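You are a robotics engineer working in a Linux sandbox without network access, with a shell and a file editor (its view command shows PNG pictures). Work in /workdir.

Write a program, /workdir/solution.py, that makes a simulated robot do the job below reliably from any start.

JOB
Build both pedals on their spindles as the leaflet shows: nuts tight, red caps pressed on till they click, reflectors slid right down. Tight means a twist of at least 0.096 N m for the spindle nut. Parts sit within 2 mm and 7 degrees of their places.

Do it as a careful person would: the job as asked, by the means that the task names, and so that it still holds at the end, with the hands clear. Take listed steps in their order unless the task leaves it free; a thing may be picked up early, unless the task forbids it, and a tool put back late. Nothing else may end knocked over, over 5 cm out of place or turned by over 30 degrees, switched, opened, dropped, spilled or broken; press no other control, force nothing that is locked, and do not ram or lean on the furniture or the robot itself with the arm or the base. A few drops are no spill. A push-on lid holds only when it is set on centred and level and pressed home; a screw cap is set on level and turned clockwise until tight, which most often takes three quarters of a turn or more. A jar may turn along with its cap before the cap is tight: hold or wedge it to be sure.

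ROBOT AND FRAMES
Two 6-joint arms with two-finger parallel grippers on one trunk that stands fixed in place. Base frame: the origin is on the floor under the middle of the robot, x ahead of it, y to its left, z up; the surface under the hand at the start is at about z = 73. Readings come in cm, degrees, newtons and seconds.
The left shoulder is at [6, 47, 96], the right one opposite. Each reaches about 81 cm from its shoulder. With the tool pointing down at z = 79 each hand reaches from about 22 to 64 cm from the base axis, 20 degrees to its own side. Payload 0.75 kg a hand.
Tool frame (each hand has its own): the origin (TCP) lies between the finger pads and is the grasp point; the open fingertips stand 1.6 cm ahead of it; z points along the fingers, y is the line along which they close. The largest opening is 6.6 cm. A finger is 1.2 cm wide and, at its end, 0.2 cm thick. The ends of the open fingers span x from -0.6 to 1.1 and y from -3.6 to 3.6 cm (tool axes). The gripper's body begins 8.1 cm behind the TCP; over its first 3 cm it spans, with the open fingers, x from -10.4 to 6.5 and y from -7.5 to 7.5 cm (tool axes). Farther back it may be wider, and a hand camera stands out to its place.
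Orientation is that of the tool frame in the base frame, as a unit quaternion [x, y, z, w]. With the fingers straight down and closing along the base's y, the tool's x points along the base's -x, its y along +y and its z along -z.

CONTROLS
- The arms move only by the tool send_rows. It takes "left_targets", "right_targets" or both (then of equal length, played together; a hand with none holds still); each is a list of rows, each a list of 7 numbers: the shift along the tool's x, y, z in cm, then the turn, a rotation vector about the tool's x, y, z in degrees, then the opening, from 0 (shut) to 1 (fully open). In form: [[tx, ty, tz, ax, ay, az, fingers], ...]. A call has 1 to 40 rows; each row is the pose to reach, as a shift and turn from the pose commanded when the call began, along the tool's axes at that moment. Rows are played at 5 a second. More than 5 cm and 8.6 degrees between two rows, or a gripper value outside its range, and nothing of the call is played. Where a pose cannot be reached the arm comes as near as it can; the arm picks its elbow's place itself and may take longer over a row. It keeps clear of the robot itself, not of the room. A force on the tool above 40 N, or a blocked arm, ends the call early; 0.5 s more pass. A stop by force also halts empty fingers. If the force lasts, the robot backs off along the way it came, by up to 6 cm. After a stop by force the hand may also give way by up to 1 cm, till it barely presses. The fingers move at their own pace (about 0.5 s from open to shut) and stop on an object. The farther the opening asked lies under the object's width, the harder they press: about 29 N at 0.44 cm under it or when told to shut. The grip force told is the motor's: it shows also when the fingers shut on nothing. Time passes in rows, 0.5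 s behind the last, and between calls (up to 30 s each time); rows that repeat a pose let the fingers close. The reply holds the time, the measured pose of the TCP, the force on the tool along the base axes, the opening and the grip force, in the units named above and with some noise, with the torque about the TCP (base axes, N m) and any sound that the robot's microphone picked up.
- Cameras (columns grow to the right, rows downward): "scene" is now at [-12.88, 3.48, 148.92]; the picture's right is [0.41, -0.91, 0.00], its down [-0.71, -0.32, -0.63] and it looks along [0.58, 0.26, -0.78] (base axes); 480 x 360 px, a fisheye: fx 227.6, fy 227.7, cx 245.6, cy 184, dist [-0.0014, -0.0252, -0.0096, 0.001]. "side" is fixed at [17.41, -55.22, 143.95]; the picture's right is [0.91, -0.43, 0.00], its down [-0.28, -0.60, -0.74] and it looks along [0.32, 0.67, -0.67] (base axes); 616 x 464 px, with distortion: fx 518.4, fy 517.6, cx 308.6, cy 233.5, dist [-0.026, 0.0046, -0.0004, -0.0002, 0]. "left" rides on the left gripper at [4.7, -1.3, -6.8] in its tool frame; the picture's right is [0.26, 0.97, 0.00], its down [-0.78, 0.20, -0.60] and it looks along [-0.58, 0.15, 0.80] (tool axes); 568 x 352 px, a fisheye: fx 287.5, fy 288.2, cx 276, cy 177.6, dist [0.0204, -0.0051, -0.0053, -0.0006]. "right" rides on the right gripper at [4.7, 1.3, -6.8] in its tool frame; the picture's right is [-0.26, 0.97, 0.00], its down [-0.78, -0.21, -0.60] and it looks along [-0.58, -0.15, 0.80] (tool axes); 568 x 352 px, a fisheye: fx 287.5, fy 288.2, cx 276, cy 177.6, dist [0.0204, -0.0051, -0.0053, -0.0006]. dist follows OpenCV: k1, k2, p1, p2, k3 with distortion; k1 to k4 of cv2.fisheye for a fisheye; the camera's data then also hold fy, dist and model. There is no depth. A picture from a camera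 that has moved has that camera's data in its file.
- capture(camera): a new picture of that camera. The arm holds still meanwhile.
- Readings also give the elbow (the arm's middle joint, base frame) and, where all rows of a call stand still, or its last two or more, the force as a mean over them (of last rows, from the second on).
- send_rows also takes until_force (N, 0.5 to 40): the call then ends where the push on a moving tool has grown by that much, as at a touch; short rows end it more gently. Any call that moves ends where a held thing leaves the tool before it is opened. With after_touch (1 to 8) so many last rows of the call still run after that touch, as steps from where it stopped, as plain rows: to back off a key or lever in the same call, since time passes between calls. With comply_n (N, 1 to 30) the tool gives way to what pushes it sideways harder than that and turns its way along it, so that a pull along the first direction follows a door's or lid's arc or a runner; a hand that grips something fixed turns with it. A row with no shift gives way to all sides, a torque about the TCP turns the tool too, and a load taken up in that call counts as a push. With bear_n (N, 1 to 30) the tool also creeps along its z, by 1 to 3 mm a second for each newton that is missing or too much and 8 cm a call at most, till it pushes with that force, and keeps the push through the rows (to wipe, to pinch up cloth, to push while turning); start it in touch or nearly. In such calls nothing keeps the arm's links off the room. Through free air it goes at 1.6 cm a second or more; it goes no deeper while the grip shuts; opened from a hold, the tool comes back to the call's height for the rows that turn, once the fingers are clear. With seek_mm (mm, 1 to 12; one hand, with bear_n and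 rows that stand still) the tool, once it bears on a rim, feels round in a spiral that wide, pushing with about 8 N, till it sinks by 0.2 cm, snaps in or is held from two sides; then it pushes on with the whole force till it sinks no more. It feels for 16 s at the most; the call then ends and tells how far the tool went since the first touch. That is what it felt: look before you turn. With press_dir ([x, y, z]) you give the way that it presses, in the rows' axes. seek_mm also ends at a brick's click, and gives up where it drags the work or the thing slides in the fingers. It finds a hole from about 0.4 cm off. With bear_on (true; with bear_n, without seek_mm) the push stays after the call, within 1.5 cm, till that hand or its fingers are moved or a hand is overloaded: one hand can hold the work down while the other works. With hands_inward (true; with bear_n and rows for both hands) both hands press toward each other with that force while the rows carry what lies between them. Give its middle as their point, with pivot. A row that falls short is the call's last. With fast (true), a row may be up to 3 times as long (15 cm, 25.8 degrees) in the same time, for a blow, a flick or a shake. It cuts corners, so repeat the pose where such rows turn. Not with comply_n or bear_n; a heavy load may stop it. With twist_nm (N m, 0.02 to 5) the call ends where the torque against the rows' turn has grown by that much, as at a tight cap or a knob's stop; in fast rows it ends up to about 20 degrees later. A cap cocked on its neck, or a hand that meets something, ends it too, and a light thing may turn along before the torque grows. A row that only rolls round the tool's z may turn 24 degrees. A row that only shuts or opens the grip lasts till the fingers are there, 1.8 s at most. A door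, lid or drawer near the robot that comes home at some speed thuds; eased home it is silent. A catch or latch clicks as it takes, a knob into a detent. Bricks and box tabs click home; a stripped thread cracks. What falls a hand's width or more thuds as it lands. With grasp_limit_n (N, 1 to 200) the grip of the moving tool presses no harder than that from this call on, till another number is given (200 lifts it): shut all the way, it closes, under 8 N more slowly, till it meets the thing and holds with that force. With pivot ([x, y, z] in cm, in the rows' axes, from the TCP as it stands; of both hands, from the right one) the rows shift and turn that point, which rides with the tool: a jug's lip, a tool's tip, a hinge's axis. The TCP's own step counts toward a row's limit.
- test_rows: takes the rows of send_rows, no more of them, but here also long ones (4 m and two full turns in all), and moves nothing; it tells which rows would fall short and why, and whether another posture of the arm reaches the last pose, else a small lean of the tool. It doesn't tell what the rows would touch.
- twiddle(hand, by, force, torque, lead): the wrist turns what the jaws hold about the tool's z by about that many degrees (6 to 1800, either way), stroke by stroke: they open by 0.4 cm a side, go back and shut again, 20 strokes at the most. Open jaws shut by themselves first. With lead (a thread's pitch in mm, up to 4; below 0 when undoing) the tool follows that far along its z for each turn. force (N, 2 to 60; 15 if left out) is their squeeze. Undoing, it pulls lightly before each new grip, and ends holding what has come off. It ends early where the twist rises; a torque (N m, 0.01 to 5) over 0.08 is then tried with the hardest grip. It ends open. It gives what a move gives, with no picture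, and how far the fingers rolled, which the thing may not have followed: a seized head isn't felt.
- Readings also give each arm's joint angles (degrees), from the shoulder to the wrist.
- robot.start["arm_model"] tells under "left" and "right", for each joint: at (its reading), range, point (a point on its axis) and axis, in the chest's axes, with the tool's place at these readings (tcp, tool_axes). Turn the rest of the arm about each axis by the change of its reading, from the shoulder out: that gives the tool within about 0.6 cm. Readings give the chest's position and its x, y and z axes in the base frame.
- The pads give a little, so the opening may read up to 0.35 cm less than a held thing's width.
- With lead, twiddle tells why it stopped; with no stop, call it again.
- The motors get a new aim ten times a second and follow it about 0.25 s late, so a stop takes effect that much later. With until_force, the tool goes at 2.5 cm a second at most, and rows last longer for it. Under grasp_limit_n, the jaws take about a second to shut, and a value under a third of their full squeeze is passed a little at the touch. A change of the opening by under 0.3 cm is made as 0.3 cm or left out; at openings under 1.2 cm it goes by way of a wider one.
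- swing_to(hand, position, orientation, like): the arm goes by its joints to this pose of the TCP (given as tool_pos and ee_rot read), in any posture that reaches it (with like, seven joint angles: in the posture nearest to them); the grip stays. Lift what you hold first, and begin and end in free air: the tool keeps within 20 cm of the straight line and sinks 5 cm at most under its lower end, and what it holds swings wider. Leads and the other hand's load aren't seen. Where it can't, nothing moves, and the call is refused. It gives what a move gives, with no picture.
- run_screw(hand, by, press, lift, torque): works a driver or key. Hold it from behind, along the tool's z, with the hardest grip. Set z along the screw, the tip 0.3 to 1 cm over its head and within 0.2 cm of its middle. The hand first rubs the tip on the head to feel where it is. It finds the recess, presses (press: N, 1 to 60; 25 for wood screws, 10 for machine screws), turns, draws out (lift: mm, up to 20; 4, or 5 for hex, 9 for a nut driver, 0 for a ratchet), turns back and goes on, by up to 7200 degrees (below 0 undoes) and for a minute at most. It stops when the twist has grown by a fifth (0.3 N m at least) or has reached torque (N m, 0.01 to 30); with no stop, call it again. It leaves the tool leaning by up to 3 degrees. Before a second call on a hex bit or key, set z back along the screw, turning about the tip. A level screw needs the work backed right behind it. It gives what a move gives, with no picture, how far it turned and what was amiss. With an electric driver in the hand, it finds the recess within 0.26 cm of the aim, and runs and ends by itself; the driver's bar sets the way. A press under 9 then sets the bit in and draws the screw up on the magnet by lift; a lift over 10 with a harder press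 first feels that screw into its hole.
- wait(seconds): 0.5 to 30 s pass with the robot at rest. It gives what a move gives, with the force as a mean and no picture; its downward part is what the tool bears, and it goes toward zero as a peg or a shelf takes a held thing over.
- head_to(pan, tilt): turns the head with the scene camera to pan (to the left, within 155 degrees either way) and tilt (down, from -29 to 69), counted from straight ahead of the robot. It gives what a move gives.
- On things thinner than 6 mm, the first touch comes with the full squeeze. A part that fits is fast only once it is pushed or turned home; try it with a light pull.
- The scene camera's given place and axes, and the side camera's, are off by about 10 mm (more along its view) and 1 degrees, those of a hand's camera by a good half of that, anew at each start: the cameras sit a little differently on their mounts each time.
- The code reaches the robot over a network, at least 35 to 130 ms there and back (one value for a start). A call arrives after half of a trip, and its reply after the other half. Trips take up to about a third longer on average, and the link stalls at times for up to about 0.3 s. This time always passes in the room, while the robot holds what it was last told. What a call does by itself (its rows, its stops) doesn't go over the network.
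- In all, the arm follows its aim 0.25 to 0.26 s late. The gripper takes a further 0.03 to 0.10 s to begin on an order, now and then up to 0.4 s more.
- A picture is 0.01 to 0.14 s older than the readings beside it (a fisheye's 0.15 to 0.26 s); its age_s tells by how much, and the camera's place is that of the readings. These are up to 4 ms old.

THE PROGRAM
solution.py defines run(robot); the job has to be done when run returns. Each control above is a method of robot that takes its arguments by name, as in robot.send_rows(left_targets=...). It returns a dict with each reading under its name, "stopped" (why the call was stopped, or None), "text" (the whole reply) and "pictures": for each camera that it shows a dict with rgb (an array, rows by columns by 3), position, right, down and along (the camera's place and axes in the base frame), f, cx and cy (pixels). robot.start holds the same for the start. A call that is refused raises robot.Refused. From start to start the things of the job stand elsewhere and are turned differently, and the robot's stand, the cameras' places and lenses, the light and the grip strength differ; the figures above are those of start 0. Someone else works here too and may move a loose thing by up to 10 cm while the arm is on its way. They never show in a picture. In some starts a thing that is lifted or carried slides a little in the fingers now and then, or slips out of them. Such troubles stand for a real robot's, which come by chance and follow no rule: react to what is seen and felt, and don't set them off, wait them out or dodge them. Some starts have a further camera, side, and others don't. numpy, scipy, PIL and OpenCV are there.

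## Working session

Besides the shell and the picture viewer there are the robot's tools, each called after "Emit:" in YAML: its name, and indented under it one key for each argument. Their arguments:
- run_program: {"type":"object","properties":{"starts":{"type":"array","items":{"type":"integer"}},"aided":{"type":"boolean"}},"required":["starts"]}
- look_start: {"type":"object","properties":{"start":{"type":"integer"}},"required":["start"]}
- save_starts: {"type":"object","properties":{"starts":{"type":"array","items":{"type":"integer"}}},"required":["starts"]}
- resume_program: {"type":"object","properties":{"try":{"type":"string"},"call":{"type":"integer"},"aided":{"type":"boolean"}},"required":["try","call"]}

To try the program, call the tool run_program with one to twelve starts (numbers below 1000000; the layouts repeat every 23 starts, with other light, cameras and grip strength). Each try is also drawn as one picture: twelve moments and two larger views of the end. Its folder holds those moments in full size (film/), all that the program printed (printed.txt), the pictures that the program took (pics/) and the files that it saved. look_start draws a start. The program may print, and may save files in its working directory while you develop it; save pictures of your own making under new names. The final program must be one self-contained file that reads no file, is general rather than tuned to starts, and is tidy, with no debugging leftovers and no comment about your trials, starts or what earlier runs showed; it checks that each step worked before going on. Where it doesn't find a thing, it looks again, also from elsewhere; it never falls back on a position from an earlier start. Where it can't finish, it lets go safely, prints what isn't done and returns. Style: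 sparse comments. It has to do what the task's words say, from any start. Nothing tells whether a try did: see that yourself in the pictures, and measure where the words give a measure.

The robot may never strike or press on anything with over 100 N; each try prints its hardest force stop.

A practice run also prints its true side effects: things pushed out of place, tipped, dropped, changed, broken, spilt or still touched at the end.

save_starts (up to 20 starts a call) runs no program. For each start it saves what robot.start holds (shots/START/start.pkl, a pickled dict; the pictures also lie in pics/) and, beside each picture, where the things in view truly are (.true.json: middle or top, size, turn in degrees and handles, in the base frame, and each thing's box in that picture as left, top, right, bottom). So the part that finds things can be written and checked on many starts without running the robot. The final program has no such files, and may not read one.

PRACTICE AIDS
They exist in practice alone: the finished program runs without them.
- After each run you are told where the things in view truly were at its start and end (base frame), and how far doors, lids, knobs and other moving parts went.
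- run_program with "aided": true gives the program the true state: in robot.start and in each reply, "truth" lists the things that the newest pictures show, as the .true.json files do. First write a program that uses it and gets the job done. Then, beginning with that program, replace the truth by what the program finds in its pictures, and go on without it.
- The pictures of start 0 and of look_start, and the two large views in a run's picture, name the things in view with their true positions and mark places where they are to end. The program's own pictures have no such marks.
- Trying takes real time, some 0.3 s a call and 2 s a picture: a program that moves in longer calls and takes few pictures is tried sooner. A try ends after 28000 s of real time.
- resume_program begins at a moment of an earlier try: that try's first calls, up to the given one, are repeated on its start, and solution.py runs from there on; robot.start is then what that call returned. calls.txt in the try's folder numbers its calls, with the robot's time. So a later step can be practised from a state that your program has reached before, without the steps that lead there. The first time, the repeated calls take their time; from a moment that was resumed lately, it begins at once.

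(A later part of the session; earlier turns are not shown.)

```bash
cd /workdir; cat src/k_hands.py
```

```text
PARK = (30, 32, 100, 25, 10)
SURVEY = [(50, 8, 96, -20, 30), (58, 16, 96, -20, 30), (58, 36, 96, -20, 30), (42, 32, 96, -20, 40), (42, 8, 96, 40, 30)]
# Where a part is tried next when it catches on its way down.
PECKS = [(0, 0), (0, 0)] + [r * rz(a)[:2, 0] for r, turn in ((0.08, 0), (0.15, 30))
                            for a in turn + np.array([0, 180, 60, 240, 120, 300])]


class Hands(Planner):
    """Moves, finds, picks up and sets down."""

    def travel(self, arm, goal):
        for path, speed in zip(self.route(arm, goal), (2.5, 4, 2)):
            if np.abs(path[-1] - arm.q).max() > 0.6:
                arm.follow(path, speed)
        arm.sync()

    def park(self, arm):
        if norm(arm.pose[:3, 3] - station(arm, *PARK)[:3, 3]) > 3:
            self.travel(arm, station(arm, *PARK))

    def use(self, arm):
        """Clears the room for this arm."""
        for other in self.arms:
            if other is not arm:
                self.park(other)
        return arm

    def views(self, arm, poses):
        views = []
        for M in poses:
            self.travel(self.use(arm), M)
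            views.append(self.look(arm))
        return views

    def views_of(self, place, distance, count):
        for arm in sorted(self.arms, key=lambda arm: norm(place - arm.shoulder)):
            arm.opening = max(arm.opening, 4)
            poses = self.vantages(arm, place, distance, count)
            if poses:
                return self.views(arm, poses)
        return []

    def survey(self, arm, shift=0):
        arm.opening = OPENING
        return self.views(arm, [station(arm, x - shift, y + shift, *rest) for x, y, *rest in SURVEY])

    def search(self, part):
        """Looks for a lost part where it was last, then everywhere."""
        place = part.middle * [1, 1, 0] + EZ * (TABLE + 2)
        self.recover(self.views_of(place, 15, 2))
        for shift, arm in itertools.product((0, 5), sorted(self.arms, key=lambda arm: norm(place - arm.shoulder))):
            if part in self.lost:
                self.recover(self.survey(arm, shift))
        if part in self.lost:
            raise Failed(f"a {part.kind} is nowhere to be seen")

    def examine(self, part):
        """Looks closely at a part whose way of lying is in doubt."""
        if part.kind == "cap" or part.axis[2] < 0.99 or len(self.levels(part.at, 1.6)) > 1 and part.kind == "nut":
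            place = part.middle
            self.lose(part)
            self.recover(self.views_of(place, 7.5, 3))
            if part in self.lost:
                self.search(part)

    def confirm(self, arm, part):
        """Takes a look and makes sure that the part still lies as it did."""
        before = part.pose
        view = self.look(arm)
        turned = norm(rotvec(part.pose[:3, :3] @ before[:3, :3].T)) > 15
        if part in self.lost or norm(part.at - before[:3, 3]) > 1.5 or turned:
            raise Failed(f"a {part.kind} has been moved")
        if not self.agrees(view, part):
            self.lose(part)
            raise Failed(f"a {part.kind} does not lie as it seemed to")

    def pick(self, part, arm, M, frame, opening):
        """Closes the tool at M on a part that lies at frame, and lifts it."""
        if frame[:3, 2] @ part.axis < 0:
            self.place(part, self.board, inv(self.board.pose) @ frame, ASKEW)
        grip = inv(M) @ frame
        over = max(np.max(apply(frame, part.model.points)[:, 2]) - np.min(apply(M, CORNERS)[:, 2]), 1.1)
        self.use(arm).opening = opening
        self.travel(arm, raised(arm, M, M[2, 3] + over + 2.2))
        self.confirm(arm, part)
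        arm.slide(up(part.pose @ inv(grip), over + 0.7))
        self.confirm(arm, part)
        arm.settle(up(part.pose @ inv(grip), over + 0.4), FINGERTIP, 0.1, 0.3, 4)
        for rise in np.arange(over, 0.2, -0.4):
            arm.nudge(up(part.pose @ inv(grip), rise), FINGERTIP)
        self.confirm(arm, part)
        if arm.settle(part.pose @ inv(grip), FINGERTIP, 0.08, 0.1, 6) > 0.35:
            raise Failed(f"the fingers do not get down to a {part.kind}")
        arm.jaws(0, grasp_limit_n=GRIP[part.kind][2])
        if abs(arm.width + 0.15 - breadth(part.kind, grip)) > 0.35:
            self.lose(part)
            raise Failed(f"the grip on a {part.kind} is not right")
        self.attach(arm, part)
        arm.slide(up(arm.pose, 2.5))
        self.check_grip(arm)

    def attach(self, arm, part):
        """The jaws have drawn the part to their middle and squared it up."""
        state = inv(arm.pose) @ part.pose
        point = apply(state, apply(inv(state), FINGERTIP - 0.3 * EZ) * EZ)
        closing = np.round(state[1, :3]) if part.kind == "reflector" else state[1, :3] * [1, 1, 0]
        squared = pose(point * [1, 0, 1], swing(state[:3, :3] @ closing, EY)) @ pose(-point) @ state
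        self.place(part, arm, squared, (0, 0, 0, 0, 0, 3 * (part.kind == "body")))
        self.loosen(part, (0.1, 0.02, 0.08, 0.5, 1.5, 0.5), arm.pose @ pose(point))
        arm.held = part

    def check_grip(self, arm):
        part = arm.held
        if arm.width < 0.25:
            raise Failed(f"a {part.kind} has slipped out")
        return self.look(arm)

    def release(self, arm, parent, state, spread):
        """Lets go of the part, which then sits at this pose on its new parent, and rises clear of it."""
        part = arm.held
        over = np.max(apply(part.pose, part.model.points)[:, 2]) - np.min(apply(arm.pose, CORNERS)[:, 2])
        arm.jaws(arm.width + 1.2)
        arm.held = None
        self.place(part, parent, state, spread)
        arm.slide(up(arm.pose, over + 1.5))

    def sink(self, arm, goal, floor, offset=(0, 0)):
        """Lowers the held part toward a goal under a light push. Returns the height over it at which it stays."""
        part = arm.held
        heights = [part.at[2] - goal.at[2]]
        while heights[-1] > floor and (len(heights) < 4 or heights[-4] - heights[-1] > 0.07):
            target = pose((*offset, heights[-1] - 0.25)) @ goal.pose @ inv(part.state)
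            arm.nudge(target, part.state[:3, 3], np.zeros(6))
            heights.append(part.at[2] - goal.at[2])
        return heights[-1]

    def hover(self, arm, goal, height, offset=(0, 0), tries=8):
        part = arm.held
        arm.settle(pose((*offset, height)) @ goal.pose @ inv(part.state), part.state[:3, 3], 0.05, 0.15, tries)

    def carry(self, arm, goals, rise):
        """Brings the held part over the best of the goals, and returns that one."""
        part = arm.held
        plan = self.placing(arm, part, part.state, goals, rise)
        if not plan:
            raise Failed(f"a {part.kind} is held the wrong way")
        self.travel(arm, up(plan[1], rise))
        self.check_grip(arm)
        return plan[2]

    def set_down(self, arm, goals):
        part = arm.held
        goal = self.carry(arm, goals, 2.5)
        arm.slide(up(goal.pose @ inv(part.state), 0.35))
        self.sink(arm, goal, -0.05)
        M = pose(goal.at, swing(goal.axis, EZ) @ goal.pose[:3, :3]) if goal.axis[2] > 0.5 else goal.pose
        M[2, 3] = self.ground(goal.middle[None])[0] - np.min(part.model.points @ M[2, :3])
        self.release(arm, self.board, inv(self.board.pose) @ M, AT_REST)
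        self.look(arm)

    def restage(self, part, side):
        """Moves a part to a free place where the arm of this side can take it, and rights it as far as one grip can."""
        spots = self.free_spots(part, side)
        for some in (spots[:4], spots[4:60:6]):
            goals = functools.partial(self.resting, part, some, part.axis[2] < -0.5)
            plan = self.transfer(part, goals, 2.5)
            if plan:
                self.pick(part, *plan)
                return self.set_down(plan[0], goals(part.state))
        raise Failed(f"a {part.kind} lies where no hand can take it")

    def fetch(self, part, side, goals, rise):
        """Takes a part so that it can go to one of the goals. Returns the arm that holds it."""
        for turn in range(4):
            if part in self.lost:
                self.search(part)
            self.examine(part)
            plan = self.transfer(part, lambda grip: goals, rise, 8 + 3 * turn)
            if plan:
                self.pick(part, *plan)
                return plan[0]
            self.restage(part, side)
        raise Failed(f"there is no good grip on a {part.kind}")

    def insert(self, arm, goals, entry, depth):
        """Brings the held part over a goal, and down from the entry's height above it till it is within depth."""
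        part = arm.held
        goal = self.carry(arm, goals, entry + 1)
        for height in (entry + 0.5, entry + 0.25):
            self.hover(arm, goal, height)
            self.check_grip(arm)
        height, misses = entry, 0
        while misses < len(PECKS):
            self.hover(arm, goal, height + 0.25, PECKS[misses], 6)
            before, height = height, self.sink(arm, goal, depth, PECKS[misses])
            if height <= depth:
                return goal
            if height < before - 0.5 or misses % 4 == 1:
                self.hover(arm, goal, height + 0.3, tries=3)
                self.check_grip(arm)
            misses = 0 if height < before - 0.5 else misses + 1
        raise Failed(f"a {part.kind} does not go down")

    def make_safe(self):
        """After trouble: sets down what is held, notes what has fallen, and opens the hands."""
        for arm in self.arms:
            for first in (0, 6, 18):
                with contextlib.suppress(Failed):
                    arm.rest(4)
                    if arm.held and arm.width > 0.25:
                        spots = self.free_spots(arm.held, arm.side)[first:first + 12]
                        self.set_down(arm, self.resting(arm.held, spots, True, arm.held.state))
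                    break
            if arm.held:
                part, arm.held = arm.held, None
                self.put(part, part.pose, AT_REST)
                self.lose(part)
            if not arm.opening:
                with contextlib.suppress(Failed):
                    arm.jaws(arm.width + 1.2)
```

```bash
cd /workdir; cat src/l_job.py
```

```text
SEATED = (0.04, 0.04, 0.03, 0.4, 0.4, 2)


class Job(Hands):
    """The steps of the leaflet. A seat is named by its kind, its side and, for a reflector, its slot."""

    def __init__(self, robot):
        super().__init__(robot)
        self.mounted, self.home = {}, None

    def arm_of(self, side):
        return self.arms[side < 0]

    def find_board(self):
        for arm in self.arms:
            arm.sync()
            arm.follow([arm.joints(station(arm, *PARK))])
        for pan, tilt in ((0, 45), (0, 35), (15, 55), (-15, 55)):
            self.robot.head_to(pan=pan, tilt=tilt)
            M = board_pose(View(self.robot.capture(camera="scene")["pictures"]["scene"]))
            if M is not None:
                break
        else:
            raise Failed("the board is nowhere to be seen")
        self.board = self.new("board", None, M, (1.5, 1.5, 0.001, 0.001, 0.001, 2))
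        self.surroundings = Thing("surroundings", np.eye(4), self.board)
        self.holder = self.new("holder", self.board, np.eye(4), (0.06, 0.06, 0.001, 0.001, 0.001, 0.3))
        for kind, side in itertools.product(STANDS, (1, -1)):
            for x, y, z in STANDS[kind]:
                self.new(kind, self.board, pose((x, side * y, z), rz(90)), (0.03, 0.03, 0.02, 0.3, 0.3, 1))
        for kind, side in itertools.product(("body", "cap", "nut"), (1, -1)):
            self.lose(self.new(kind, self.board, pose((-8, side * 16, 0)), np.zeros(6)))

    def take_stock(self):
        views = []
        for arm in self.arms:
            for place in SURVEY:
                self.travel(self.use(arm), station(arm, *place))
                if self.calibrate(arm):
                    break
            views += self.survey(arm)
            if not arm.locked:
                raise Failed(f"the {arm.name} camera does not make out the board")
        self.recover(views)
        while self.lost:
            self.search(self.lost[0])

    def together(self, poses, lift):
        """Moves both hands through these lists of poses, a row for each, and lets each bear this weight."""
        commands = {}
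        for arm in self.arms:
            path, load = [arm.joints(M, 0) for M in poses[arm]], arm.strain(lift * EZ, apply(arm.pose, FINGERTIP))
            if any(q is None for q in path):
                raise Failed("the holder is out of reach")
            commands[arm] = [arm.leading(q, last)[0] + load for q, last in zip(path, [arm.q] + path)]
        play(commands)

    def holder_way(self, end):
        x = unstep(inv(self.holder.pose) @ end) * [1, 1, 0, 0, 0, 1]
        return [self.holder.pose @ step(x * share) for share in np.linspace(0, 1, int(norm(x[:3]) / 0.55) + 3)]

    def lean(self, M, near, far):
        """A tilt that goes from near to far as the holder goes from the workplace to its home."""
        return np.interp(apply(inv(self.board.pose), M[:3, 3])[0], (-DRAW, 0), (near, far))

    def hauling(self, arm, way):
        """Tool poses that keep hold of a spindle's collar along the holder's way."""
        collar = pose((0, arm.side * SPINDLE_Y, 0), rz(-60 * arm.side))
        return [M @ collar @ pose((0.8, 0, 0)) @ pinch(1.8, 0, self.lean(M, 24, 38), True) for M in way]

    def in_the_way(self):
        """A loose part that the holder or the hands would meet, or None."""
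        way = self.holder_way(self.workplace())
        hands = [M for arm in self.arms for M in self.hauling(arm, way)]
        hands += [up(self.hauling(arm, way)[0], rise) for arm in self.arms for rise in (2, 4, 6)]
        for part in self.loose():
            if part.kind not in STANDS:
                gaps = [self.holder.model.distance(apply(inv(M) @ part.pose, part.model.points)).min() for M in way]
                if min(gaps) < min(1.5, gaps[0] - 0.2) or min(hand_room(M, 3.2, [part]) for M in hands) < 0.4:
                    return part

    def draw_holder_near(self):
        for _ in range(8):
            while self.lost:
                self.search(self.lost[0])
            part = self.in_the_way()
            if not part:
                break
            self.examine(part)
            self.restage(part, np.sign(part.at[1]))
        else:
            raise Failed("the holder's way cannot be cleared")
        if not self.home:
            self.home = self.add(Thing("home", self.holder.state, self.board), np.zeros(6))
            self.hand_over(self.home, None)
        self.take_holder(lambda arm: self.hauling(arm, [self.holder.pose])[0], 3.2)
        if self.lost or self.in_the_way():
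            raise Failed("something has been put in the holder's way")
        for arm in self.arms:
            arm.jaws(0, grasp_limit_n=200)
            if not 1.5 < arm.width < 2.3:
                raise Failed("the grip on a spindle is not right")
        self.move_holder(self.workplace(), self.hauling, 5)
        for arm in self.arms:
            arm.jaws(3.2)
        self.leave_holder()
        if norm(self.holder.at - self.workplace()[:3, 3]) > 2.5:
            raise Failed("the holder has not come along")

    def take_holder(self, goal, opening):
        while self.holder in self.lost:
            self.search(self.holder)
        for arm in self.arms:
            arm.opening = opening
            self.travel(arm, goal(arm) @ pose((0, 0, -3.5)))
            self.confirm(arm, self.holder)
            arm.slide(goal(arm) @ pose((0, 0, -1.4)))
            self.look(arm)
            arm.slide(goal(arm), 0.5)
            if arm.settle(goal(arm), FINGERTIP, 0.15, tries=5) > 0.5:
                raise Failed("the fingers do not get down to the holder")
            arm.rest()

    def move_holder(self, end, grips, lift=0):
        """Slides the holder with both hands. The board may creep along; what lies on the table does not."""
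        way, start = self.holder_way(end), self.arms[0].pose
        for part in self.loose() + self.lost:
            if self.ground(part.middle[None])[0] == TABLE:
                self.hand_over(part, None)
        try:
            self.together({arm: grips(arm, way) for arm in self.arms}, lift)
        finally:
            reached = min(way, key=lambda M: abs(norm(M[:3, 3] - way[0][:3, 3]) - norm((self.arms[0].pose - start)[:3, 3])))
            self.loosen(self.board, (0.6, 0.3, 0, 0, 0, 0.5))
            self.place(self.holder, self.board, inv(self.board.pose) @ reached, (0.7, 0.4, 0.001, 0.001, 0.001, 1.5))

    def leave_holder(self):
        for arm in self.arms:
            arm.slide(arm.pose @ pose((0, 0, -4)))
            self.look(arm)
        for arm in self.arms:
            self.park(arm)
            self.views(arm, [station(arm, 46, 6, 94, -20, 20)])

    def shoving(self, arm, way):
        """Tool poses that keep a front corner of the holder between the open fingers."""
        corner = pose(PLATE.half * [-1, arm.side, 0], rz(-60 * arm.side)) @ pose((0.2, 0.625 * arm.side, 0))
        return [M @ corner @ pinch(0.5, 0, self.lean(M, 20, 27), True) for M in way]

    def push_holder_back(self):
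        if not self.home or norm(self.holder.at - self.home.at) < 2:
            return
        self.take_holder(lambda arm: self.shoving(arm, [self.holder.pose @ pose((-1.2, arm.side, 0))])[0], 2.5)
        for arm in self.arms:
            arm.slide(self.shoving(arm, [self.holder.pose])[0], 0.4)
        beyond = np.zeros(6)
        for _ in range(4):
            self.move_holder(self.home.pose @ step(beyond), self.shoving)
            for arm in self.arms:
                self.look(arm)
            short = unstep(inv(self.holder.pose) @ self.home.pose) * [1, 1, 0, 0, 0, 1]
            if short[0] < 0.15:
                break
            beyond += 0.8 * short
        self.leave_holder()
        if norm(self.holder.at - self.home.at) > 2:
            raise Failed("the holder is not back in its place")

    def seat(self, kind, side, slot):
        """The parent that a part sits on in the end, and its pose there."""
        if kind == "reflector":
            body = self.mounted["body", side, 0]
            outward = np.sign(body.state[1, 0]) * side
            return body, pose((slot * outward * SLOT_X, 0, SEAT[kind] - SEAT["body"]))
        return self.holder, pose((0, side * SPINDLE_Y, SEAT[kind]))

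    def mount(self, kind, side, slot):
        """Fetches a part and puts it on, as far down as it goes without force."""
        parts = self.loose(kind) + [part for part in self.lost if part.kind == kind]
        part = max(parts, key=lambda part: side * part.at[1])
        parent, state = self.seat(kind, side, slot)
        entry, let_go, depth = ENTRY[kind]
        turns = (0, 180) if kind == "reflector" else range(0, 360, 10)
        goals = [(0, Thing(kind, up(state, let_go - SEAT[kind]) @ pose(R=rz(turn)), parent)) for turn in turns]
        arm = self.fetch(part, side, goals, entry - let_go + 1)
        goal = self.insert(arm, goals, entry - let_go, depth)
        falls = let_go - SEAT[kind] if kind == "reflector" else 0
        self.release(arm, parent, up(goal.state, -falls), SEATED)
        self.mounted[kind, side, slot] = part
        self.loosen(part, (0, 0, 0.3, 1, 1, 3), part.pose)
        self.inspect(arm, part)

    def inspect(self, arm, part):
        """Looks at a mounted part and returns the height of its foot over the board."""
        view = self.look(arm)
        if view.support.get(part, 0) < GOOD and self.vanished(view, part):
            self.mounted = {seat: other for seat, other in self.mounted.items() if other is not part}
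            self.put(part, part.pose, AT_REST)
            self.lose(part)
            raise Failed(f"a {part.kind} has not stayed in its place")
        return self.foot(part)

    def foot(self, part):
        return part.at[2] - self.board.at[2]

    def from_above(self, arm, part, azimuths, offset=np.eye(4)):
        """The pose of the upright tool over a mounted part, as a function of its fingertips' height."""
        x, y, _ = apply(inv(self.holder.pose), part.at) if part.kind == "reflector" else (0, SPINDLE_Y * arm.side, 0)

        def goal(azimuth, tilt, height):
            return self.holder.pose @ pose((x, y, height), aim(azimuth, tilt, False)) @ pose(-1.6 * EZ) @ offset

        def awkward(turn):
            q = arm.joints(goal(*turn, TIP + 2), 0)
            return np.inf if q is None else abs(q[5]) + 50 * turn[1]

        tilts = (0, 10, 20) if part.kind == "reflector" else (0,)
        return functools.partial(goal, *min(itertools.product(azimuths, tilts), key=awkward))

    def approach(self, arm, goal, part, height, opening):
        self.use(arm).opening = opening
        self.travel(arm, goal(max(height, TIP) + 1.5))
        self.inspect(arm, part)
        arm.slide(goal(height + 0.4))
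        self.inspect(arm, part)
        arm.settle(goal(height), FINGERTIP)

    def roll(self, arm, to, pace, **options):
        """Turns the last joint alone to this reading, by so many degrees a row."""
        steps = np.linspace(arm.command[5], to, int(abs(to - arm.command[5]) / pace) + 2)[1:]
        play({arm: [np.r_[arm.command[:5], value] for value in steps]}, **options)

    def tip_height(self, arm):
        return apply(arm.pose, FINGERTIP)[2] - self.board.at[2]

    def askew(self, body):
        return wrap(90 - heading(body.state[:, 0]), 180)

    def line_up(self, arm, body):
        """Turns a body on its spindle till it lies along the holder."""
        for _ in range(5):
            turn = self.askew(body)
            if abs(turn) < 2:
                return
            goal = self.from_above(arm, body, (90 - turn / 2, 270 - turn / 2), pose(R=rz(turn / 2)))
            self.approach(arm, goal, body, SEAT["body"] + 5.5, 4)
            arm.jaws(0, grasp_limit_n=15)
            start = arm.q[5]
            self.roll(arm, np.clip(arm.command[5] + arm.side * turn, -170, 170), 6)
            body.state = body.state @ pose(R=rz(arm.side * (arm.q[5] - start)))
            self.loosen(body, (0.02, 0.02, 0.1, 0.3, 0.3, 2 + 0.05 * abs(turn)))
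            arm.jaws(4)
            arm.slide(up(arm.pose, 4))
            self.inspect(arm, body)
        raise Failed("a body does not line up")

    def press(self, arm, part, opening, strongest):
        """Pushes a part down with both fingertips, ever harder, till it is home."""
        length, seat = part.model.high[2], SEAT[part.kind]
        goal = self.from_above(arm, part, range(0, 360, 15), pose(-FINGERTIP * EX))
        self.approach(arm, goal, part, self.foot(part) + length + 0.3, opening)
        force, height, arm.clicked = 0, self.tip_height(arm), False
        try:
            while force <= strongest and not arm.clicked and height > seat + length - 0.4:
                arm.nudge(goal(height - 0.15), FINGERTIP, arm.strain(-force * EZ, apply(arm.pose, FINGERTIP)))
                before, height = height, self.tip_height(arm)
                if height > before - 0.04:
                    force += 4 if height > seat + length + 0.1 else 10
        except Stopped:
            height = min(height, self.tip_height(arm))
        arm.slide(goal(max(height, TIP) + 2))
        sunk = up(part.state, max(height - length, seat) - self.foot(part))
        self.place(part, part.parent, pose(sunk[:3, 3], rz(heading(sunk[:, 0]))), SEATED)
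        self.loosen(part, (0, 0, 0.1, 0, 0, 0))
        if max(height - length, self.inspect(arm, part)) > seat + 0.2 and not arm.clicked:
            raise Failed(f"a {part.kind} does not go home")

    def grip_nut(self, arm, nut):
        """Closes the jaws on a nut's upper half, with the wrist rolled as it is."""
        azimuth = heading(-(inv(self.holder.pose) @ arm.pose)[:, 0])
        arm.settle(self.from_above(arm, nut, [azimuth])(self.foot(nut) + 0.4), 1.6 * EZ, 0.1, tries=5)
        arm.jaws(0, grasp_limit_n=200)
        if abs(arm.width - 1.66) > 0.2:
            raise Failed("the grip on a nut is not right")

    def screw(self, arm, nut, body):
        """Runs a nut down, stroke by stroke, and tightens it."""
        clockwise = -arm.side
        self.line_up(arm, body)
        self.approach(arm, self.from_above(arm, nut, range(0, 360, 15)), nut, self.foot(nut) + 0.4, 2.9)
        for stroke in range(12):
            self.roll(arm, -168 * clockwise, 22)
            if stroke % 3 == 2:
                arm.sync()
                self.inspect(arm, nut)
            self.grip_nut(arm, nut)
            start, tight = arm.q[5], self.stroke(arm, clockwise)
            nut.state = up(nut.state, -min(abs(arm.q[5] - start) / 3600, self.foot(nut) - SEAT["nut"]))
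            self.loosen(nut, (0, 0, 0.05, 0, 0, 0))
            arm.jaws(2.9)
            if tight:
                break
        self.roll(arm, 0, 22)
        self.loosen(nut, (0, 0, 0.15, 0, 0, 0))
        self.loosen(body, (0, 0, 0, 0, 0, 3))
        if self.inspect(arm, nut) > SEAT["nut"] + 0.25 or not tight:
            raise Failed("a nut does not come tight")
        if abs(self.askew(body)) > 4:
            self.grip_nut(arm, nut)
            self.roll(arm, -120 * clockwise, 5)
            raise Failed("a body has turned with its nut, which is now eased again")
        arm.slide(up(arm.pose, 2.5))

    def stroke(self, arm, clockwise):
        """Turns the held nut on. True once it resists with well over the twist that it needs."""
        while clockwise * arm.q[5] < 160:
            try:
                self.roll(arm, 168 * clockwise, 10, twist_nm=0.09)
            except Stopped:
                twists = [0]
                while len(twists) < 15:
                    if clockwise * arm.q[5] > 168 or arm.width < 1.3:
                        return False
                    self.roll(arm, arm.q[5] + 4 * clockwise, 1.5)
                    twists.append(arm.reply[arm.name + "_moment"][2])
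                    if twists[-1] > 0.2 or min(twists[-6:]) > 0.165:
                        return True
        return False

    def build(self, kind, side, slot=0):
        if (kind, side, slot) not in self.mounted:
            self.mount(kind, side, slot)
        arm, part = self.arm_of(side), self.mounted[kind, side, slot]
        if kind == "body":
            self.line_up(arm, part)
        elif kind == "bearing":
            self.press(arm, part, 1.2, 30)
        elif kind == "nut":
            self.screw(arm, part, self.mounted["body", side, 0])
        elif kind == "cap":
            self.press(arm, part, 0.8, 30)
        elif self.foot(part) > SEAT[kind] + 0.15:
            self.press(arm, part, 0.3, 12)
        if self.foot(part) > SEAT[kind] + 0.35:
            raise Failed(f"a {kind} stands too high")

    def attempt(self, action, *arguments):
        """Does a step; after trouble it makes all safe and tries again. Returns whether it is done."""
        for _ in range(7):
            try:
                action(*arguments)
                return True
            except Failed as trouble:
                print("Trouble:", trouble)
                self.make_safe()
        return False

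    def steps(self):
        steps = [("finding the board", self.find_board), ("finding the parts", self.take_stock),
                 ("drawing the holder near", self.draw_holder_near)]
        for kind, arm in itertools.product(("body", "bearing", "nut", "cap"), self.arms):
            steps.append((f"the {arm.name} {kind}", self.build, kind, arm.side))
        for arm, (name, slot) in itertools.product(self.arms, (("inner", -1), ("outer", 1))):
            steps.append((f"the {arm.name} {name} reflector", self.build, "reflector", arm.side, slot))
        return steps

    def withdraw(self):
        for arm in self.arms:
            self.park(arm)


# Heights of a part's foot: where it meets the work, where it is let go, and how near to that it has to come.
ENTRY = {"body": (TIP, 2.6, 0.12), "bearing": (TIP, 10.6, 0.14), "nut": (TIP, 10.4, 0.15), "cap": (TIP, 9.4, 0.2),
         "reflector": (8.7, 5.6, 0.1)}


def run(robot):
    job = Job(robot)
    steps = job.steps()
    while steps and job.attempt(*steps[0][1:]):
        steps.pop(0)
    undone = [step[0] for step in steps]
    if not job.attempt(job.push_holder_back):
        undone.append("pushing the holder back")
    if job.board:
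        job.attempt(job.withdraw)
    print("Not done: " + ", ".join(undone) if undone else "Both pedals are built.")
```

```bash
cd /workdir; cat src/a_geom.py src/b_view.py src/c_shapes.py src/d_fingers.py src/e_parts.py
```

```text
"""Builds a pair of pedals on their spindles: bodies, bearings, nuts, caps, reflectors.

The spindles stand too far out for a hand that points straight down, so both arms draw the
holder nearer first and push it back at the end. The arms' readings are too coarse for the fits:
each picture is matched against models of the parts, and one filter keeps the parts' poses
together with the errors of the arms and cameras.

Lengths are in cm, angles in degrees, poses 4x4 matrices in the base frame.
"""
import contextlib
import functools
import itertools

import cv2
import numpy as np
from scipy import linalg, ndimage
from scipy.spatial.transform import Rotation

DEG = np.pi / 180
EX, EY, EZ = np.eye(3)
TABLE = 73.0


class Failed(Exception):
    """A step could not be done."""


class Stopped(Failed):
    """The robot ended a move early."""


def rx(a):
    c, s = np.cos(a * DEG), np.sin(a * DEG)
    return np.array([[1, 0, 0], [0, c, -s], [0, s, c]])


def ry(a):
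    c, s = np.cos(a * DEG), np.sin(a * DEG)
    return np.array([[c, 0, s], [0, 1, 0], [-s, 0, c]])


def rz(a):
    c, s = np.cos(a * DEG), np.sin(a * DEG)
    return np.array([[c, -s, 0], [s, c, 0], [0, 0, 1]])


def rot(vector):
    return cv2.Rodrigues(np.asarray(vector, float) * DEG)[0]


def rotvec(R):
    sine = np.array([R[2, 1] - R[1, 2], R[0, 2] - R[2, 0], R[1, 0] - R[0, 1]]) / 2
    cosine, size = (R[0, 0] + R[1, 1] + R[2, 2] - 1) / 2, np.sqrt(sine @ sine) + 1e-15
    if cosine < -0.99:
        return Rotation.from_matrix(R).as_rotvec() / DEG
    return sine * (np.arctan2(size, cosine) / size / DEG)


def pose(p=(0, 0, 0), R=None):
    M = np.eye(4)
    M[:3, 3] = p
    if R is not None:
        M[:3, :3] = R
    return M


def inv(M):
    return pose(-M[:3, :3].T @ M[:3, 3], M[:3, :3].T)


def up(M, height):
    return pose((0, 0, height)) @ M


def apply(M, points):
    return np.asarray(points, float) @ M[:3, :3].T + M[:3, 3]


def step(x):
    """The pose for a shift x[:3] and a rotation vector x[3:]."""
    return pose(x[:3], rot(x[3:]))


def unstep(M):
    return np.concatenate([M[:3, 3], rotvec(M[:3, :3])])


def carried(M):
    """Maps a small step of a frame to the step of another that rides on it at M."""
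    A, (x, y, z) = np.zeros((6, 6)), M[:3, 3]
    A[:3, :3] = A[3:, 3:] = M[:3, :3].T
    A[:3, 3:] = M[:3, :3].T @ [[0, z, -y], [-z, 0, x], [y, -x, 0]] * DEG
    return A


def norm(v):
    return np.sqrt(np.einsum("...i,...i", v, v))


def unit(v):
    return v / np.maximum(norm(v), 1e-12)[..., None]


def wrap(a, period=360):
    return (a + period / 2) % period - period / 2


def heading(v):
    return np.arctan2(v[1], v[0]) / DEG


def angle(a, b):
    return np.arccos(min(max(unit(a) @ unit(b), -1), 1)) / DEG


def swing(a, b):
    """The shortest rotation that takes direction a to direction b."""
    axis = np.cross(a, b)
    if norm(axis) < 1e-9:
        axis = np.cross(a, EY if abs(a[1]) < 0.9 else EX)
    return rot(unit(axis) * angle(a, b))


def aim(azimuth, tilt, flip):
    """Tool axes with level jaws, tilted from straight down; flip puts the camera on top."""
    return rz(azimuth) @ ry(180 - tilt) @ rz(180 if flip else 0)


GAMMA = 2.2


class View:
    """One picture, with the lens model and the camera's pose."""

    def __init__(self, picture, camera=None):
        self.rgb, self.camera = picture["rgb"].astype(np.float32), camera
        self.f = np.array([picture["f"], picture.get("fy", picture["f"])])
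        self.c = np.array([picture["cx"], picture["cy"]])
        self.k = np.asarray(picture.get("dist", np.zeros(4)))[:4]
        self.size = np.array(self.rgb.shape[1::-1])
        axes = np.array([picture["right"], picture["down"], picture["along"]]).T
        self.told = pose(picture["position"], Rotation.from_matrix(axes).as_matrix())
        self.pose = self.on_board = self.told
        self.light = (self.rgb / 255) ** GAMMA
        self.tone = tone(cv2.GaussianBlur(self.rgb, (0, 0), 0.8))
        self.hidden, self.tint, self.support = np.zeros(self.rgb.shape[:2], bool), np.zeros(3), {}

    def _bend(self, t):
        t2 = t * t
        return 1 + t2 * (self.k[0] + t2 * (self.k[1] + t2 * (self.k[2] + t2 * self.k[3])))

    def pixels(self, X):
        r = np.maximum(np.hypot(X[..., 0], X[..., 1]), 1e-9)
        t = np.arctan2(r, X[..., 2])
        return X[..., :2] * (t * self._bend(np.minimum(t, 1.3)) / r)[..., None] * self.f + self.c

    def rays(self, uv):
        x = (np.asarray(uv, float) - self.c) / self.f
        bent = np.maximum(norm(x), 1e-9)
        t = bent
        for _ in range(4):
            t = bent / self._bend(np.minimum(t, 1.3))
        return np.concatenate([x * (np.sin(t) / bent)[..., None], np.cos(t)[..., None]], -1)

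    def project(self, points):
        return self.pixels(apply(inv(self.pose), points))

    def at_height(self, uv, z):
        d = self.rays(uv) @ self.pose[:3, :3].T
        return self.pose[:3, 3] + d * ((z - self.pose[2, 3]) / np.minimum(d[..., 2], -1e-3))[..., None]

    def shows(self, uv, margin=4):
        inside = np.all((uv >= margin) & (uv <= self.size - 1 - margin), -1)
        inside &= norm((uv - self.c) / self.f) < 1.04
        ij = np.clip(np.round(uv), 0, self.size - 1).astype(int)
        return inside & ~self.hidden[ij[..., 1], ij[..., 0]]

    def normals(self, X, tangent):
        """Pixels of edge points, the edge's normal there, and the pixels per cm along it."""
        uv = self.pixels(X)
        along = (self.pixels(X + 0.01 * tangent) - uv) / 0.01
        return uv, unit(along)[:, ::-1] * [-1, 1], norm(along)

    def slopes(self, X, normal):
        """How far an edge moves along its normal for each cm that its point moves."""
        uv = self.pixels(X)
        return np.stack([np.sum((self.pixels(X + 0.001 * e) - uv) * normal, 1) for e in np.eye(3)], 1) / 0.001

    def profiles(self, image, uv, normal, offsets):
        line = uv[:, None] + offsets[..., None] * normal[:, None]
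        side = normal[:, None, ::-1] * [1, -1]
        taps = [(line + s * side).astype(np.float32) for s in (-1.3, 0, 1.3)]
        return sum(cv2.remap(image, t, None, cv2.INTER_LINEAR, borderMode=cv2.BORDER_REPLICATE) for t in taps) / 3

    def edges(self, uv, normal, change, span):
        """Searches along each normal for the expected change of tone: offsets, and which were found."""
        offsets = np.arange(-span - 2, span + 3, dtype=float)
        size = norm(change)
        level = np.einsum("nkc,nc->nk", self.profiles(self.tone, uv, normal, offsets[None]), unit(change))
        rise = (level[:, 4:] - level[:, :-4]) / size[:, None]
        offsets = offsets[2:-2]
        peak = np.zeros(rise.shape, bool)
        peak[:, 1:-1] = (rise[:, 1:-1] >= rise[:, :-2]) & (rise[:, 1:-1] > rise[:, 2:])
        peak &= self.shows(uv[:, None] + offsets[:, None] * normal[:, None], 2)
        score = np.where(peak, np.minimum(rise, 0.6 + 0.1 * rise) * (1 - 0.5 * (offsets / span) ** 2), 0)
        best = score.argmax(1)
        found = score.max(1) > 0.14
        at = offsets[best]
        taps = np.arange(-2.5, 2.6, 0.5)
        for _ in range(3):
            rgb = self.profiles(self.light, uv, normal, at[:, None] + taps)
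            rise = np.einsum("nkc,nc->nk", np.diff(rgb, axis=1), unit(rgb[:, -2:].sum(1) - rgb[:, :2].sum(1)))
            weight = np.maximum(rise, 0) * np.hanning(len(taps) + 3)[2:-2] + 1e-9
            at = at + np.clip(1.5 * (weight @ (taps[1:] - 0.25)) / weight.sum(1), -1, 1)
        return at, found & (np.abs(at - offsets[best]) < 2.2)


def tone(rgb):
    """Two colour ratios and the brightness, on a log scale: light and shade change them little."""
    r, g, b = np.moveaxis(np.log(np.asarray(rgb, np.float32) + 14), -1, 0)
    return np.stack([1.5 * (r - g), g - b, 0.5 * g], -1)


def robust(residual, scale):
    return 1 / (1 + (residual / scale) ** 2) ** 2


COLOURS = {
    "table": (178, 175, 152), "wood": (222, 175, 112), "green": (104, 123, 101), "paper": (238, 230, 212),
    "peg": (135, 95, 52), "black": (46, 41, 35), "steel": (140, 133, 122), "blue": (72, 92, 150),
    "brass": (190, 138, 42), "red": (165, 42, 32), "amber": (205, 100, 16), "slate": (48, 52, 40),
    "rim": (130, 95, 50), "shine": (115, 108, 98), "bore": (90, 62, 28), "none": (0, 0, 0),
}
STUFF = {name: i for i, name in enumerate(COLOURS)}
TONES = tone(list(COLOURS.values()))
GLARING = tone(list({**COLOURS, "brass": (252, 248, 225)}.values()))


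class Shape:
    """A box or an upright cylinder. Its ends may look different, also in rings: (radius, stuff)."""

    def __init__(self, centre, half, is_round, stuff, top=None, rings=()):
        self.centre, self.half, self.round = np.array(centre, float), np.array(half, float), is_round
        self.stuff, self.top, self.rings = STUFF[stuff], STUFF[top or stuff], rings
        self.traced = self.top != STUFF["none"]

    def outline(self):
        """Points on the edges in units of the half sizes, their tangents and their spacing."""
        parts = []
        if self.round:
            for r, z in itertools.product([1] + [r / self.half[0] for r, _ in self.rings], (1, -1)):
                n = int(12 + 50 * r * self.half[0])
                a = np.arange(n) * 2 * np.pi / n
                parts.append(np.c_[r * np.cos(a), r * np.sin(a), np.full(n, z), -np.sin(a), np.cos(a), 0 * a,
                                   np.full(n, 2 * np.pi * r * self.half[0] / n)])
            return np.vstack(parts)
        for axis, s1, s2 in itertools.product(range(3), (-1, 1), (-1, 1)):
            n = int(min(2 * self.half[axis] / 0.12, 12 + 2 * self.half[axis] / 0.5)) + 1
            row = np.zeros((n, 7))
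            row[:, axis] = (np.arange(n) + 0.5) / n * 2 - 1
            row[:, (axis + 1) % 3], row[:, (axis + 2) % 3] = s1, s2
            row[:, 3 + axis], row[:, 6] = 1, 2 * self.half[axis] / n
            parts.append(row)
        return np.vstack(parts)

    def flanks(self, eye):
        """The two lines along which a cylinder's side is seen edge-on."""
        d = eye[:2] - self.centre[:2]
        if not self.round or norm(d) <= self.half[0] * 1.05:
            return np.zeros((0, 7))
        n = int(2 * self.half[2] / 0.12) + 1
        a = np.repeat(heading(d) * DEG + np.arccos(self.half[0] / norm(d)) * np.array([-1, 1]), n)
        z = np.tile((np.arange(n) + 0.5) / n * 2 - 1, 2)
        return np.c_[np.cos(a), np.sin(a), z, 0 * a, 0 * a, 1 + 0 * a, 0 * a + 2 * self.half[2] / n]

    def hit(self, eye, rays):
        """Distance along each ray to this shape (inf for a miss) and the stuff met there."""
        o = eye - self.centre
        t1, t2 = (-self.half - o)[:, None] / rays, (self.half - o)[:, None] / rays
        near, far = np.minimum(t1, t2), np.maximum(t1, t2)
        if self.round:
            a = rays[0] ** 2 + rays[1] ** 2
            b = (o[:2] @ rays[:2]) / a
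            root = b * b - (o[:2] @ o[:2] - self.half[0] ** 2) / a
            width = np.where(root > 0, np.sqrt(np.abs(root)), -np.inf)
            near[:2], far[:2] = -b - width, -b + width
        t = near.max(0)
        stuff = np.full(len(t), self.stuff)
        if abs(o[2]) > self.half[2]:
            on_top = near[2] == t
            stuff[on_top] = self.top
            for r, name in self.rings:
                stuff[on_top & (np.hypot(*(o[:2, None] + near[2] * rays[:2])) < r)] = STUFF[name]
        return np.where((t < far.min(0)) & (t > 0), t, np.inf), stuff


def box(xs, ys, zs, stuff, **looks):
    spans = np.array([xs, ys, zs], float)
    return Shape(spans.mean(1), np.abs(spans[:, 1] - spans[:, 0]) / 2, False, stuff, **looks)


def cylinder(x, y, radius, zs, stuff, **looks):
    return Shape((x, y, np.mean(zs)), (radius, radius, (zs[1] - zs[0]) / 2), True, stuff, **looks)


class Model:
    def __init__(self, shapes):
        self.shapes = shapes
        self.outlines = [s.outline() if s.traced else np.zeros((0, 7)) for s in shapes]
        self.centres = np.array([s.centre for s in shapes])
        self.halves = np.array([s.half for s in shapes])
        self.rounds = np.array([s.round for s in shapes])
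        self.low, self.high = (self.centres - self.halves).min(0), (self.centres + self.halves).max(0)
        self.middle, self.radius = (self.low + self.high) / 2, norm(self.high - self.low) / 2
        self.end_for_end = pose(2 * self.middle, rx(180))
        points = np.vstack([s.centre + s.half * s.outline()[:, :3] for s in shapes])
        self.points = points[np.unique(np.round(points / 0.6), axis=0, return_index=True)[1]]

    def edge_points(self, eye):
        rows = [np.vstack([o, s.flanks(eye)]) if s.traced else o for s, o in zip(self.shapes, self.outlines)]
        owner = np.repeat(np.arange(len(rows)), [len(r) for r in rows])
        rows = np.vstack(rows)
        return self.centres[owner] + rows[:, :3] * self.halves[owner], rows[:, 3:6], rows[:, 6]

    def distance(self, points):
        q = np.abs(points[:, None] - self.centres)
        q[:, self.rounds, :2] = norm(q[:, self.rounds, :2])[..., None] * [1, 0] - [0, 9]
        q -= self.halves
        return np.min(norm(np.maximum(q, 0)) + np.minimum(q.max(-1), 0), 1)


class Thing:
    """Something with a pose, given in the frame of the thing or arm that it rides on."""

    def __init__(self, kind, state, parent=None):
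        self.kind, self.model, self.state, self.parent = kind, MODELS.get(kind), state, parent
        self.slot = None

    @property
    def pose(self):
        return self.parent.pose @ self.state if self.parent else self.state

    @property
    def at(self):
        return self.pose[:3, 3]

    @property
    def axis(self):
        return self.pose[:3, 2]

    @property
    def middle(self):
        return apply(self.pose, self.model.middle)

    def correct(self, state, change):
        self.state = state @ step(change)

    def slopes(self):
        return np.eye(6)


def cast(things, eye, rays):
    """Distance to the first thing on each ray, its stuff and its index; the table lies behind all."""
    depth, stuff, which = np.full(len(rays), 300.0), np.zeros(len(rays), int), np.full(len(rays), -1)
    for i, thing in enumerate(things):
        M, model = thing.pose, thing.model
        o, d = (eye - M[:3, 3]) @ M[:3, :3], M[:3, :3].T @ rays.T + 1e-12
        to = model.centres - o
        close = (to @ d) ** 2 > (np.sum(to * to, 1) - np.sum(model.halves ** 2, 1))[:, None]
        for k in np.flatnonzero(close.any(1)):
            rows = np.flatnonzero(close[k])
            t, s = model.shapes[k].hit(o, d[:, rows])
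            first = t < depth[rows]
            rows = rows[first]
            depth[rows], stuff[rows], which[rows] = t[first], s[first], i
    return depth, stuff, which


class Match:
    """The edge points of a thing that part two stuffs in a view, and where the view shows them."""

    def __init__(self, view, thing, things):
        self.view, self.thing = view, thing
        eye, M = view.pose[:3, 3], inv(view.pose) @ thing.pose
        points, tangents, spacing = thing.model.edge_points(apply(inv(thing.pose), eye))
        X = apply(M, points)
        uv, normal, scale = view.normals(X, tangents @ M[:3, :3].T)
        gap = 1.5 + min(thing.model.radius, 10) / 2.5
        count = np.floor(np.cumsum(np.minimum(spacing * scale / gap, 1)))
        keep = np.flatnonzero((np.diff(count, prepend=0) > 0) & view.shows(uv) & (scale * norm(X) > 60))
        probes = uv[keep] + np.array([-2.2, -0.15, 0.15, 2.2])[:, None, None] * normal[keep]
        depth, stuff, _ = cast(things, eye, view.rays(probes.reshape(-1, 2)) @ view.pose[:3, :3].T)
        depth, stuff, far = depth.reshape(4, -1), stuff.reshape(4, -1), norm(X[keep])
        good = (stuff[1] != stuff[2]) & ((stuff[0] == stuff[1]) & (stuff[2] == stuff[3]) | (thing.kind == "bearing"))
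        good &= np.all(stuff != STUFF["none"], 0) & (np.abs(depth[1:3].min(0) - far) < 0.1 + 0.012 * far)
        good &= np.all(stuff != STUFF["shine"], 0) | np.any(stuff == STUFF["blue"], 0)
        self.points, self.tangents = points[keep[good]], tangents[keep[good]]
        self.slack = 1 + 0.022 * view.f[0] / far[good]
        self.changes = [(tones[stuff[2]] - tones[stuff[1]])[good] for tones in [TONES] + [GLARING] * (thing.kind == "nut")]

    def search(self, span):
        """Finds how far each edge lies off, and how that changes with the thing's pose."""
        M = inv(self.view.pose) @ self.thing.pose
        X = apply(M, self.points)
        uv, normal, _ = self.view.normals(X, self.tangents @ M[:3, :3].T)
        offset, self.found = max((self.view.edges(uv, normal, change, span) for change in self.changes),
                                 key=lambda edges: edges[1].sum())
        g = self.view.slopes(X[self.found], normal[self.found]) @ M[:3, :3]
        self.misses, self.slopes = offset[self.found], np.c_[g, np.cross(self.points[self.found], g) * DEG]

    def support(self):
        return np.sum(np.abs(self.misses) < self.slack[self.found]) / len(self.points)


def solve(J, misses, weights, cover, offset, span):
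    """Robust least squares: the new offset from the prior's middle, and the information gained."""
    x = offset
    for scale in np.geomspace(2 * span, max(1.2, span / 3), 5):
        weighted = J.T * (weights * robust(misses - J @ (x - offset), scale) / max(0.7, span / 6) ** 2)
        information = weighted @ J
        x = np.linalg.solve(np.eye(len(x)) + cover @ information, cover @ (weighted @ misses + information @ offset))
    return x, information


# Outline of the +y finger with shut jaws, in tool axes: back of the finger, its tip and its far edge.
FINGER_EDGES = np.array([[[0.824, 0.243, 1.543], [1.565, 1.892, -2.2]],
                         [[0.63, 0.0, 1.6], [-0.02, 0.0, 1.6]],
                         [[-0.234, 0.01, 1.4], [-2.226, 0.569, -4.014]]])
FINGER_INWARD = np.array([[0.1, -0.3, -0.5], [0, 0.1, -0.5], [0.3, 0.3, 0]])
FINGER_LUMPS = [np.array(lump) for lump in (
    [[0.83, 0, 1.6], [0.83, 0.22, 1.6], [-0.17, 0, 1.6], [-0.17, 0.22, 1.6], [1.83, 0.5, -3.6], [1.83, 2.5, -3.6],
     [-3.2, 0.85, -6.7], [-3.2, 3.0, -6.7]],
    [[x, y, z] for x, z in ((1.8, -3.5), (2.45, -4.3), (2.5, -5.0), (1.8, -6.6), (-3.2, -6.6)) for y in (0.6, 3.1)])]
FINGERTIP = np.array([0.33, 0, 1.6])


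def finger_mask(view, mount, width):
    mask = np.zeros(view.hidden.shape, np.uint8)
    share = np.linspace(0, 1, 7)[:, None, None, None]
    for side, lump in itertools.product((1, -1), FINGER_LUMPS):
        corners = apply(inv(mount), (lump + [0, width / 2, 0]) * [1, side, 1])
        uv = view.pixels(corners[:, None] * share + corners[None] * (1 - share)).reshape(-1, 2)
        cv2.fillConvexPoly(mask, cv2.convexHull(np.round(uv).astype(np.int32)), 1)
    return cv2.dilate(mask, np.ones((5, 5), np.uint8)) > 0


def finger_edges(view, mount, width):
    rows = []
    for side in (1, -1):
        for (a, b), inward, n in zip(FINGER_EDGES, FINGER_INWARD, (24, 6, 30)):
            if n == 24 or side * mount[1, 3] < width / 2 - 0.1:
                points = a + (b - a) * np.linspace(0.03, 1, n)[:, None] + [0, width / 2, 0]
                rows.append(np.stack([points, np.tile(unit(b - a), (n, 1)), np.tile(inward, (n, 1))], 1) * [1, side, 1])
    rows, M = np.vstack(rows), inv(mount)
    X = apply(M, rows[:, 0])
    uv, normal, _ = view.normals(X, rows[:, 1] @ M[:3, :3].T)
    inward = view.pixels(apply(M, rows[:, 0] + 0.1 * rows[:, 2])) - uv
    return X, uv, normal * np.sign(np.sum(inward * normal, 1))[:, None]


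def fit_mount(shots, told):
    """The camera's true place on the tool, from the fingers' outlines in (view, width) pairs."""
    def contrast(mount):
        _, uv, normal = finger_edges(shots[0][0], mount, shots[0][1])
        across = (uv[:, None] + normal[:, None] * np.array([[-4], [4]])).astype(np.float32)
        level = cv2.remap(light, across, None, cv2.INTER_LINEAR, borderMode=cv2.BORDER_REPLICATE)
        return np.minimum(level[:, 0] - level[:, 1], 0.5).sum()

    light = cv2.GaussianBlur(shots[0][0].tone[..., 2], (0, 0), 3)
    grid = itertools.product(np.arange(-1.4, 1.5, 0.2), np.arange(-1.2, 1.3, 0.2), np.arange(-2.1, 2.2, 0.3))
    mount = max((pose(shift) @ told for shift in grid), key=contrast)
    cover = np.diag(np.array([0.8, 0.8, 0.8, 0.6, 0.6, 0.6]) ** 2)
    for span in (14, 10, 8, 6, 4, 4, 3, 3):
        slopes, misses = [], []
        for view, width in shots:
            X, uv, normal = finger_edges(view, mount, width)
            offset, found = view.edges(uv, normal, np.tile([0, 0, -0.6], (len(uv), 1)), span)
            g = view.slopes(X[found], normal[found])
            slopes.append(-np.c_[g, np.cross(X[found], g) * DEG])
            misses.append(offset[found])
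        misses = np.concatenate(misses)
        x, information = solve(np.vstack(slopes), misses, 0.12, cover, unstep(inv(told) @ mount), span)
        mount = told @ step(x)
    return mount, np.linalg.inv(np.linalg.inv(cover) + information), np.mean(np.abs(misses) < 0.8)


# The board's frame lies on its top, under the middle of the holder; a part's frame lies in its foot.
BOARD = box((-17.5, 13.5), (-40, 40), (-1.2, 0), "rim", top="wood")
PLATE = box((-4.51, 4.51), (-10.48, 10.48), (0, 1.38), "slate", top="green")
SPINDLE_Y, TIP, SLOT_X = 6.2, 10.8, 3.9
SEAT = {"body": 2.6, "bearing": 9.2, "nut": 9.8, "cap": 9.0, "reflector": 3.25}
TWO_ENDED = ("bearing", "nut", "reflector")
STANDS = {"bearing": [(-3, 16.5, 0.8)], "reflector": [(-4, 24.5, 0), (-4, 30, 0)]}


def board_model():
    shapes = [BOARD, box((-16.97, -15.33), (-4.5, 4.5), (0, 0.02), "paper")]
    for s in (1, -1):
        shapes += [cylinder(7.55, s * 21.54, 0.57, (0, 2.04), "peg"), cylinder(-3, s * 16.5, 0.71, (0, 0.8), "peg")]
        shapes += [box((-5.31, -2.69), (s * y - 0.92, s * y + 0.92), (0, 1.4), "peg") for y in (24.5, 30)]
    return Model(shapes)


def holder_model():
    shapes = [PLATE]
    for s in (1, -1):
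        shapes += [cylinder(0, s * SPINDLE_Y, 0.9, (1.38, SEAT["body"]), "steel"),
                   cylinder(0, s * SPINDLE_Y, 0.55, (SEAT["body"], 5), "none"),
                   cylinder(0, s * SPINDLE_Y, 0.44, (5, 9.7), "none"),
                   cylinder(0, s * SPINDLE_Y, 0.37, (9.7, TIP), "steel")]
    return Model(shapes)


def body_model():
    shapes = [cylinder(0, 0, 1.25, (0, 6.45), "black"), cylinder(0, 0, 1.1, (6.45, 7), "black")]
    for s in (1, -1):
        shapes += [box((s, s * 3.23), (-0.78, 0.78), zs, "black") for zs in ((5.38, 6.1), (0.27, 1.1))]
        shapes += [box((s * 3.23, s * 3.6), (-1.1, 1.1), (0.27, 6.1), "black"),
                   box((s * 3.6, s * 4.36), (-1.1, 1.1), (0.27, 0.6), "black")]
        for t in (1, -1):
            shapes += [box((s * 3.6, s * 4.36), (t * 0.75, t * 1.1), (0.27, 6.1), "black"),
                       box((s * 4.2, s * 4.36), (t * 0.55, t * 0.75), (0.27, 6.1), "black"),
                       box((s * 3.5, s * 4.1), (t * 1.1, t * 1.24), (0.6, 5.8), "none")]
    return Model(shapes)


MODELS = {
    "board": board_model(),
    "surroundings": Model([box((x, 34), (-24, 24), (-1.2, z), "none") for x, z in ((15, 0.5), (19, 9), (24, 26))]
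                          + [box((-45, 30), (s * 46, s * 60), (-1.2, 12), "none") for s in (1, -1)]),
    "hand": Model([box((-1, 1.4), (-2.8, 2.8), (-1, 1.6), "none"), box((-3, 2.5), (-5, 5), (-8, -1), "none"),
                   box((-4, 4), (-8, 8), (-13, -7.5), "none"), box((-10.4, 6.5), (-3, 3), (-13, -7), "none"),
                   cylinder(0, 0, 4.5, (-24, -13), "none")]),
    "holder": holder_model(),
    "body": body_model(),
    "bearing": Model([cylinder(0, 0, 0.95, (0, 0.6), "shine", rings=((0.83, "blue"), (0.58, "shine")))]),
    "nut": Model([cylinder(0, 0, 0.88, (0, 0.85), "brass", rings=((0.44, "bore"),))]),
    "cap": Model([cylinder(0, 0, 1.3, (0, 2.02), "red"), cylinder(0, 0, 0.4, (2.02, 2.2), "red")]),
    "reflector": Model([box((-0.25, 0.25), (-0.67, 0.67), (0, 5.6), "amber")]),
}
```

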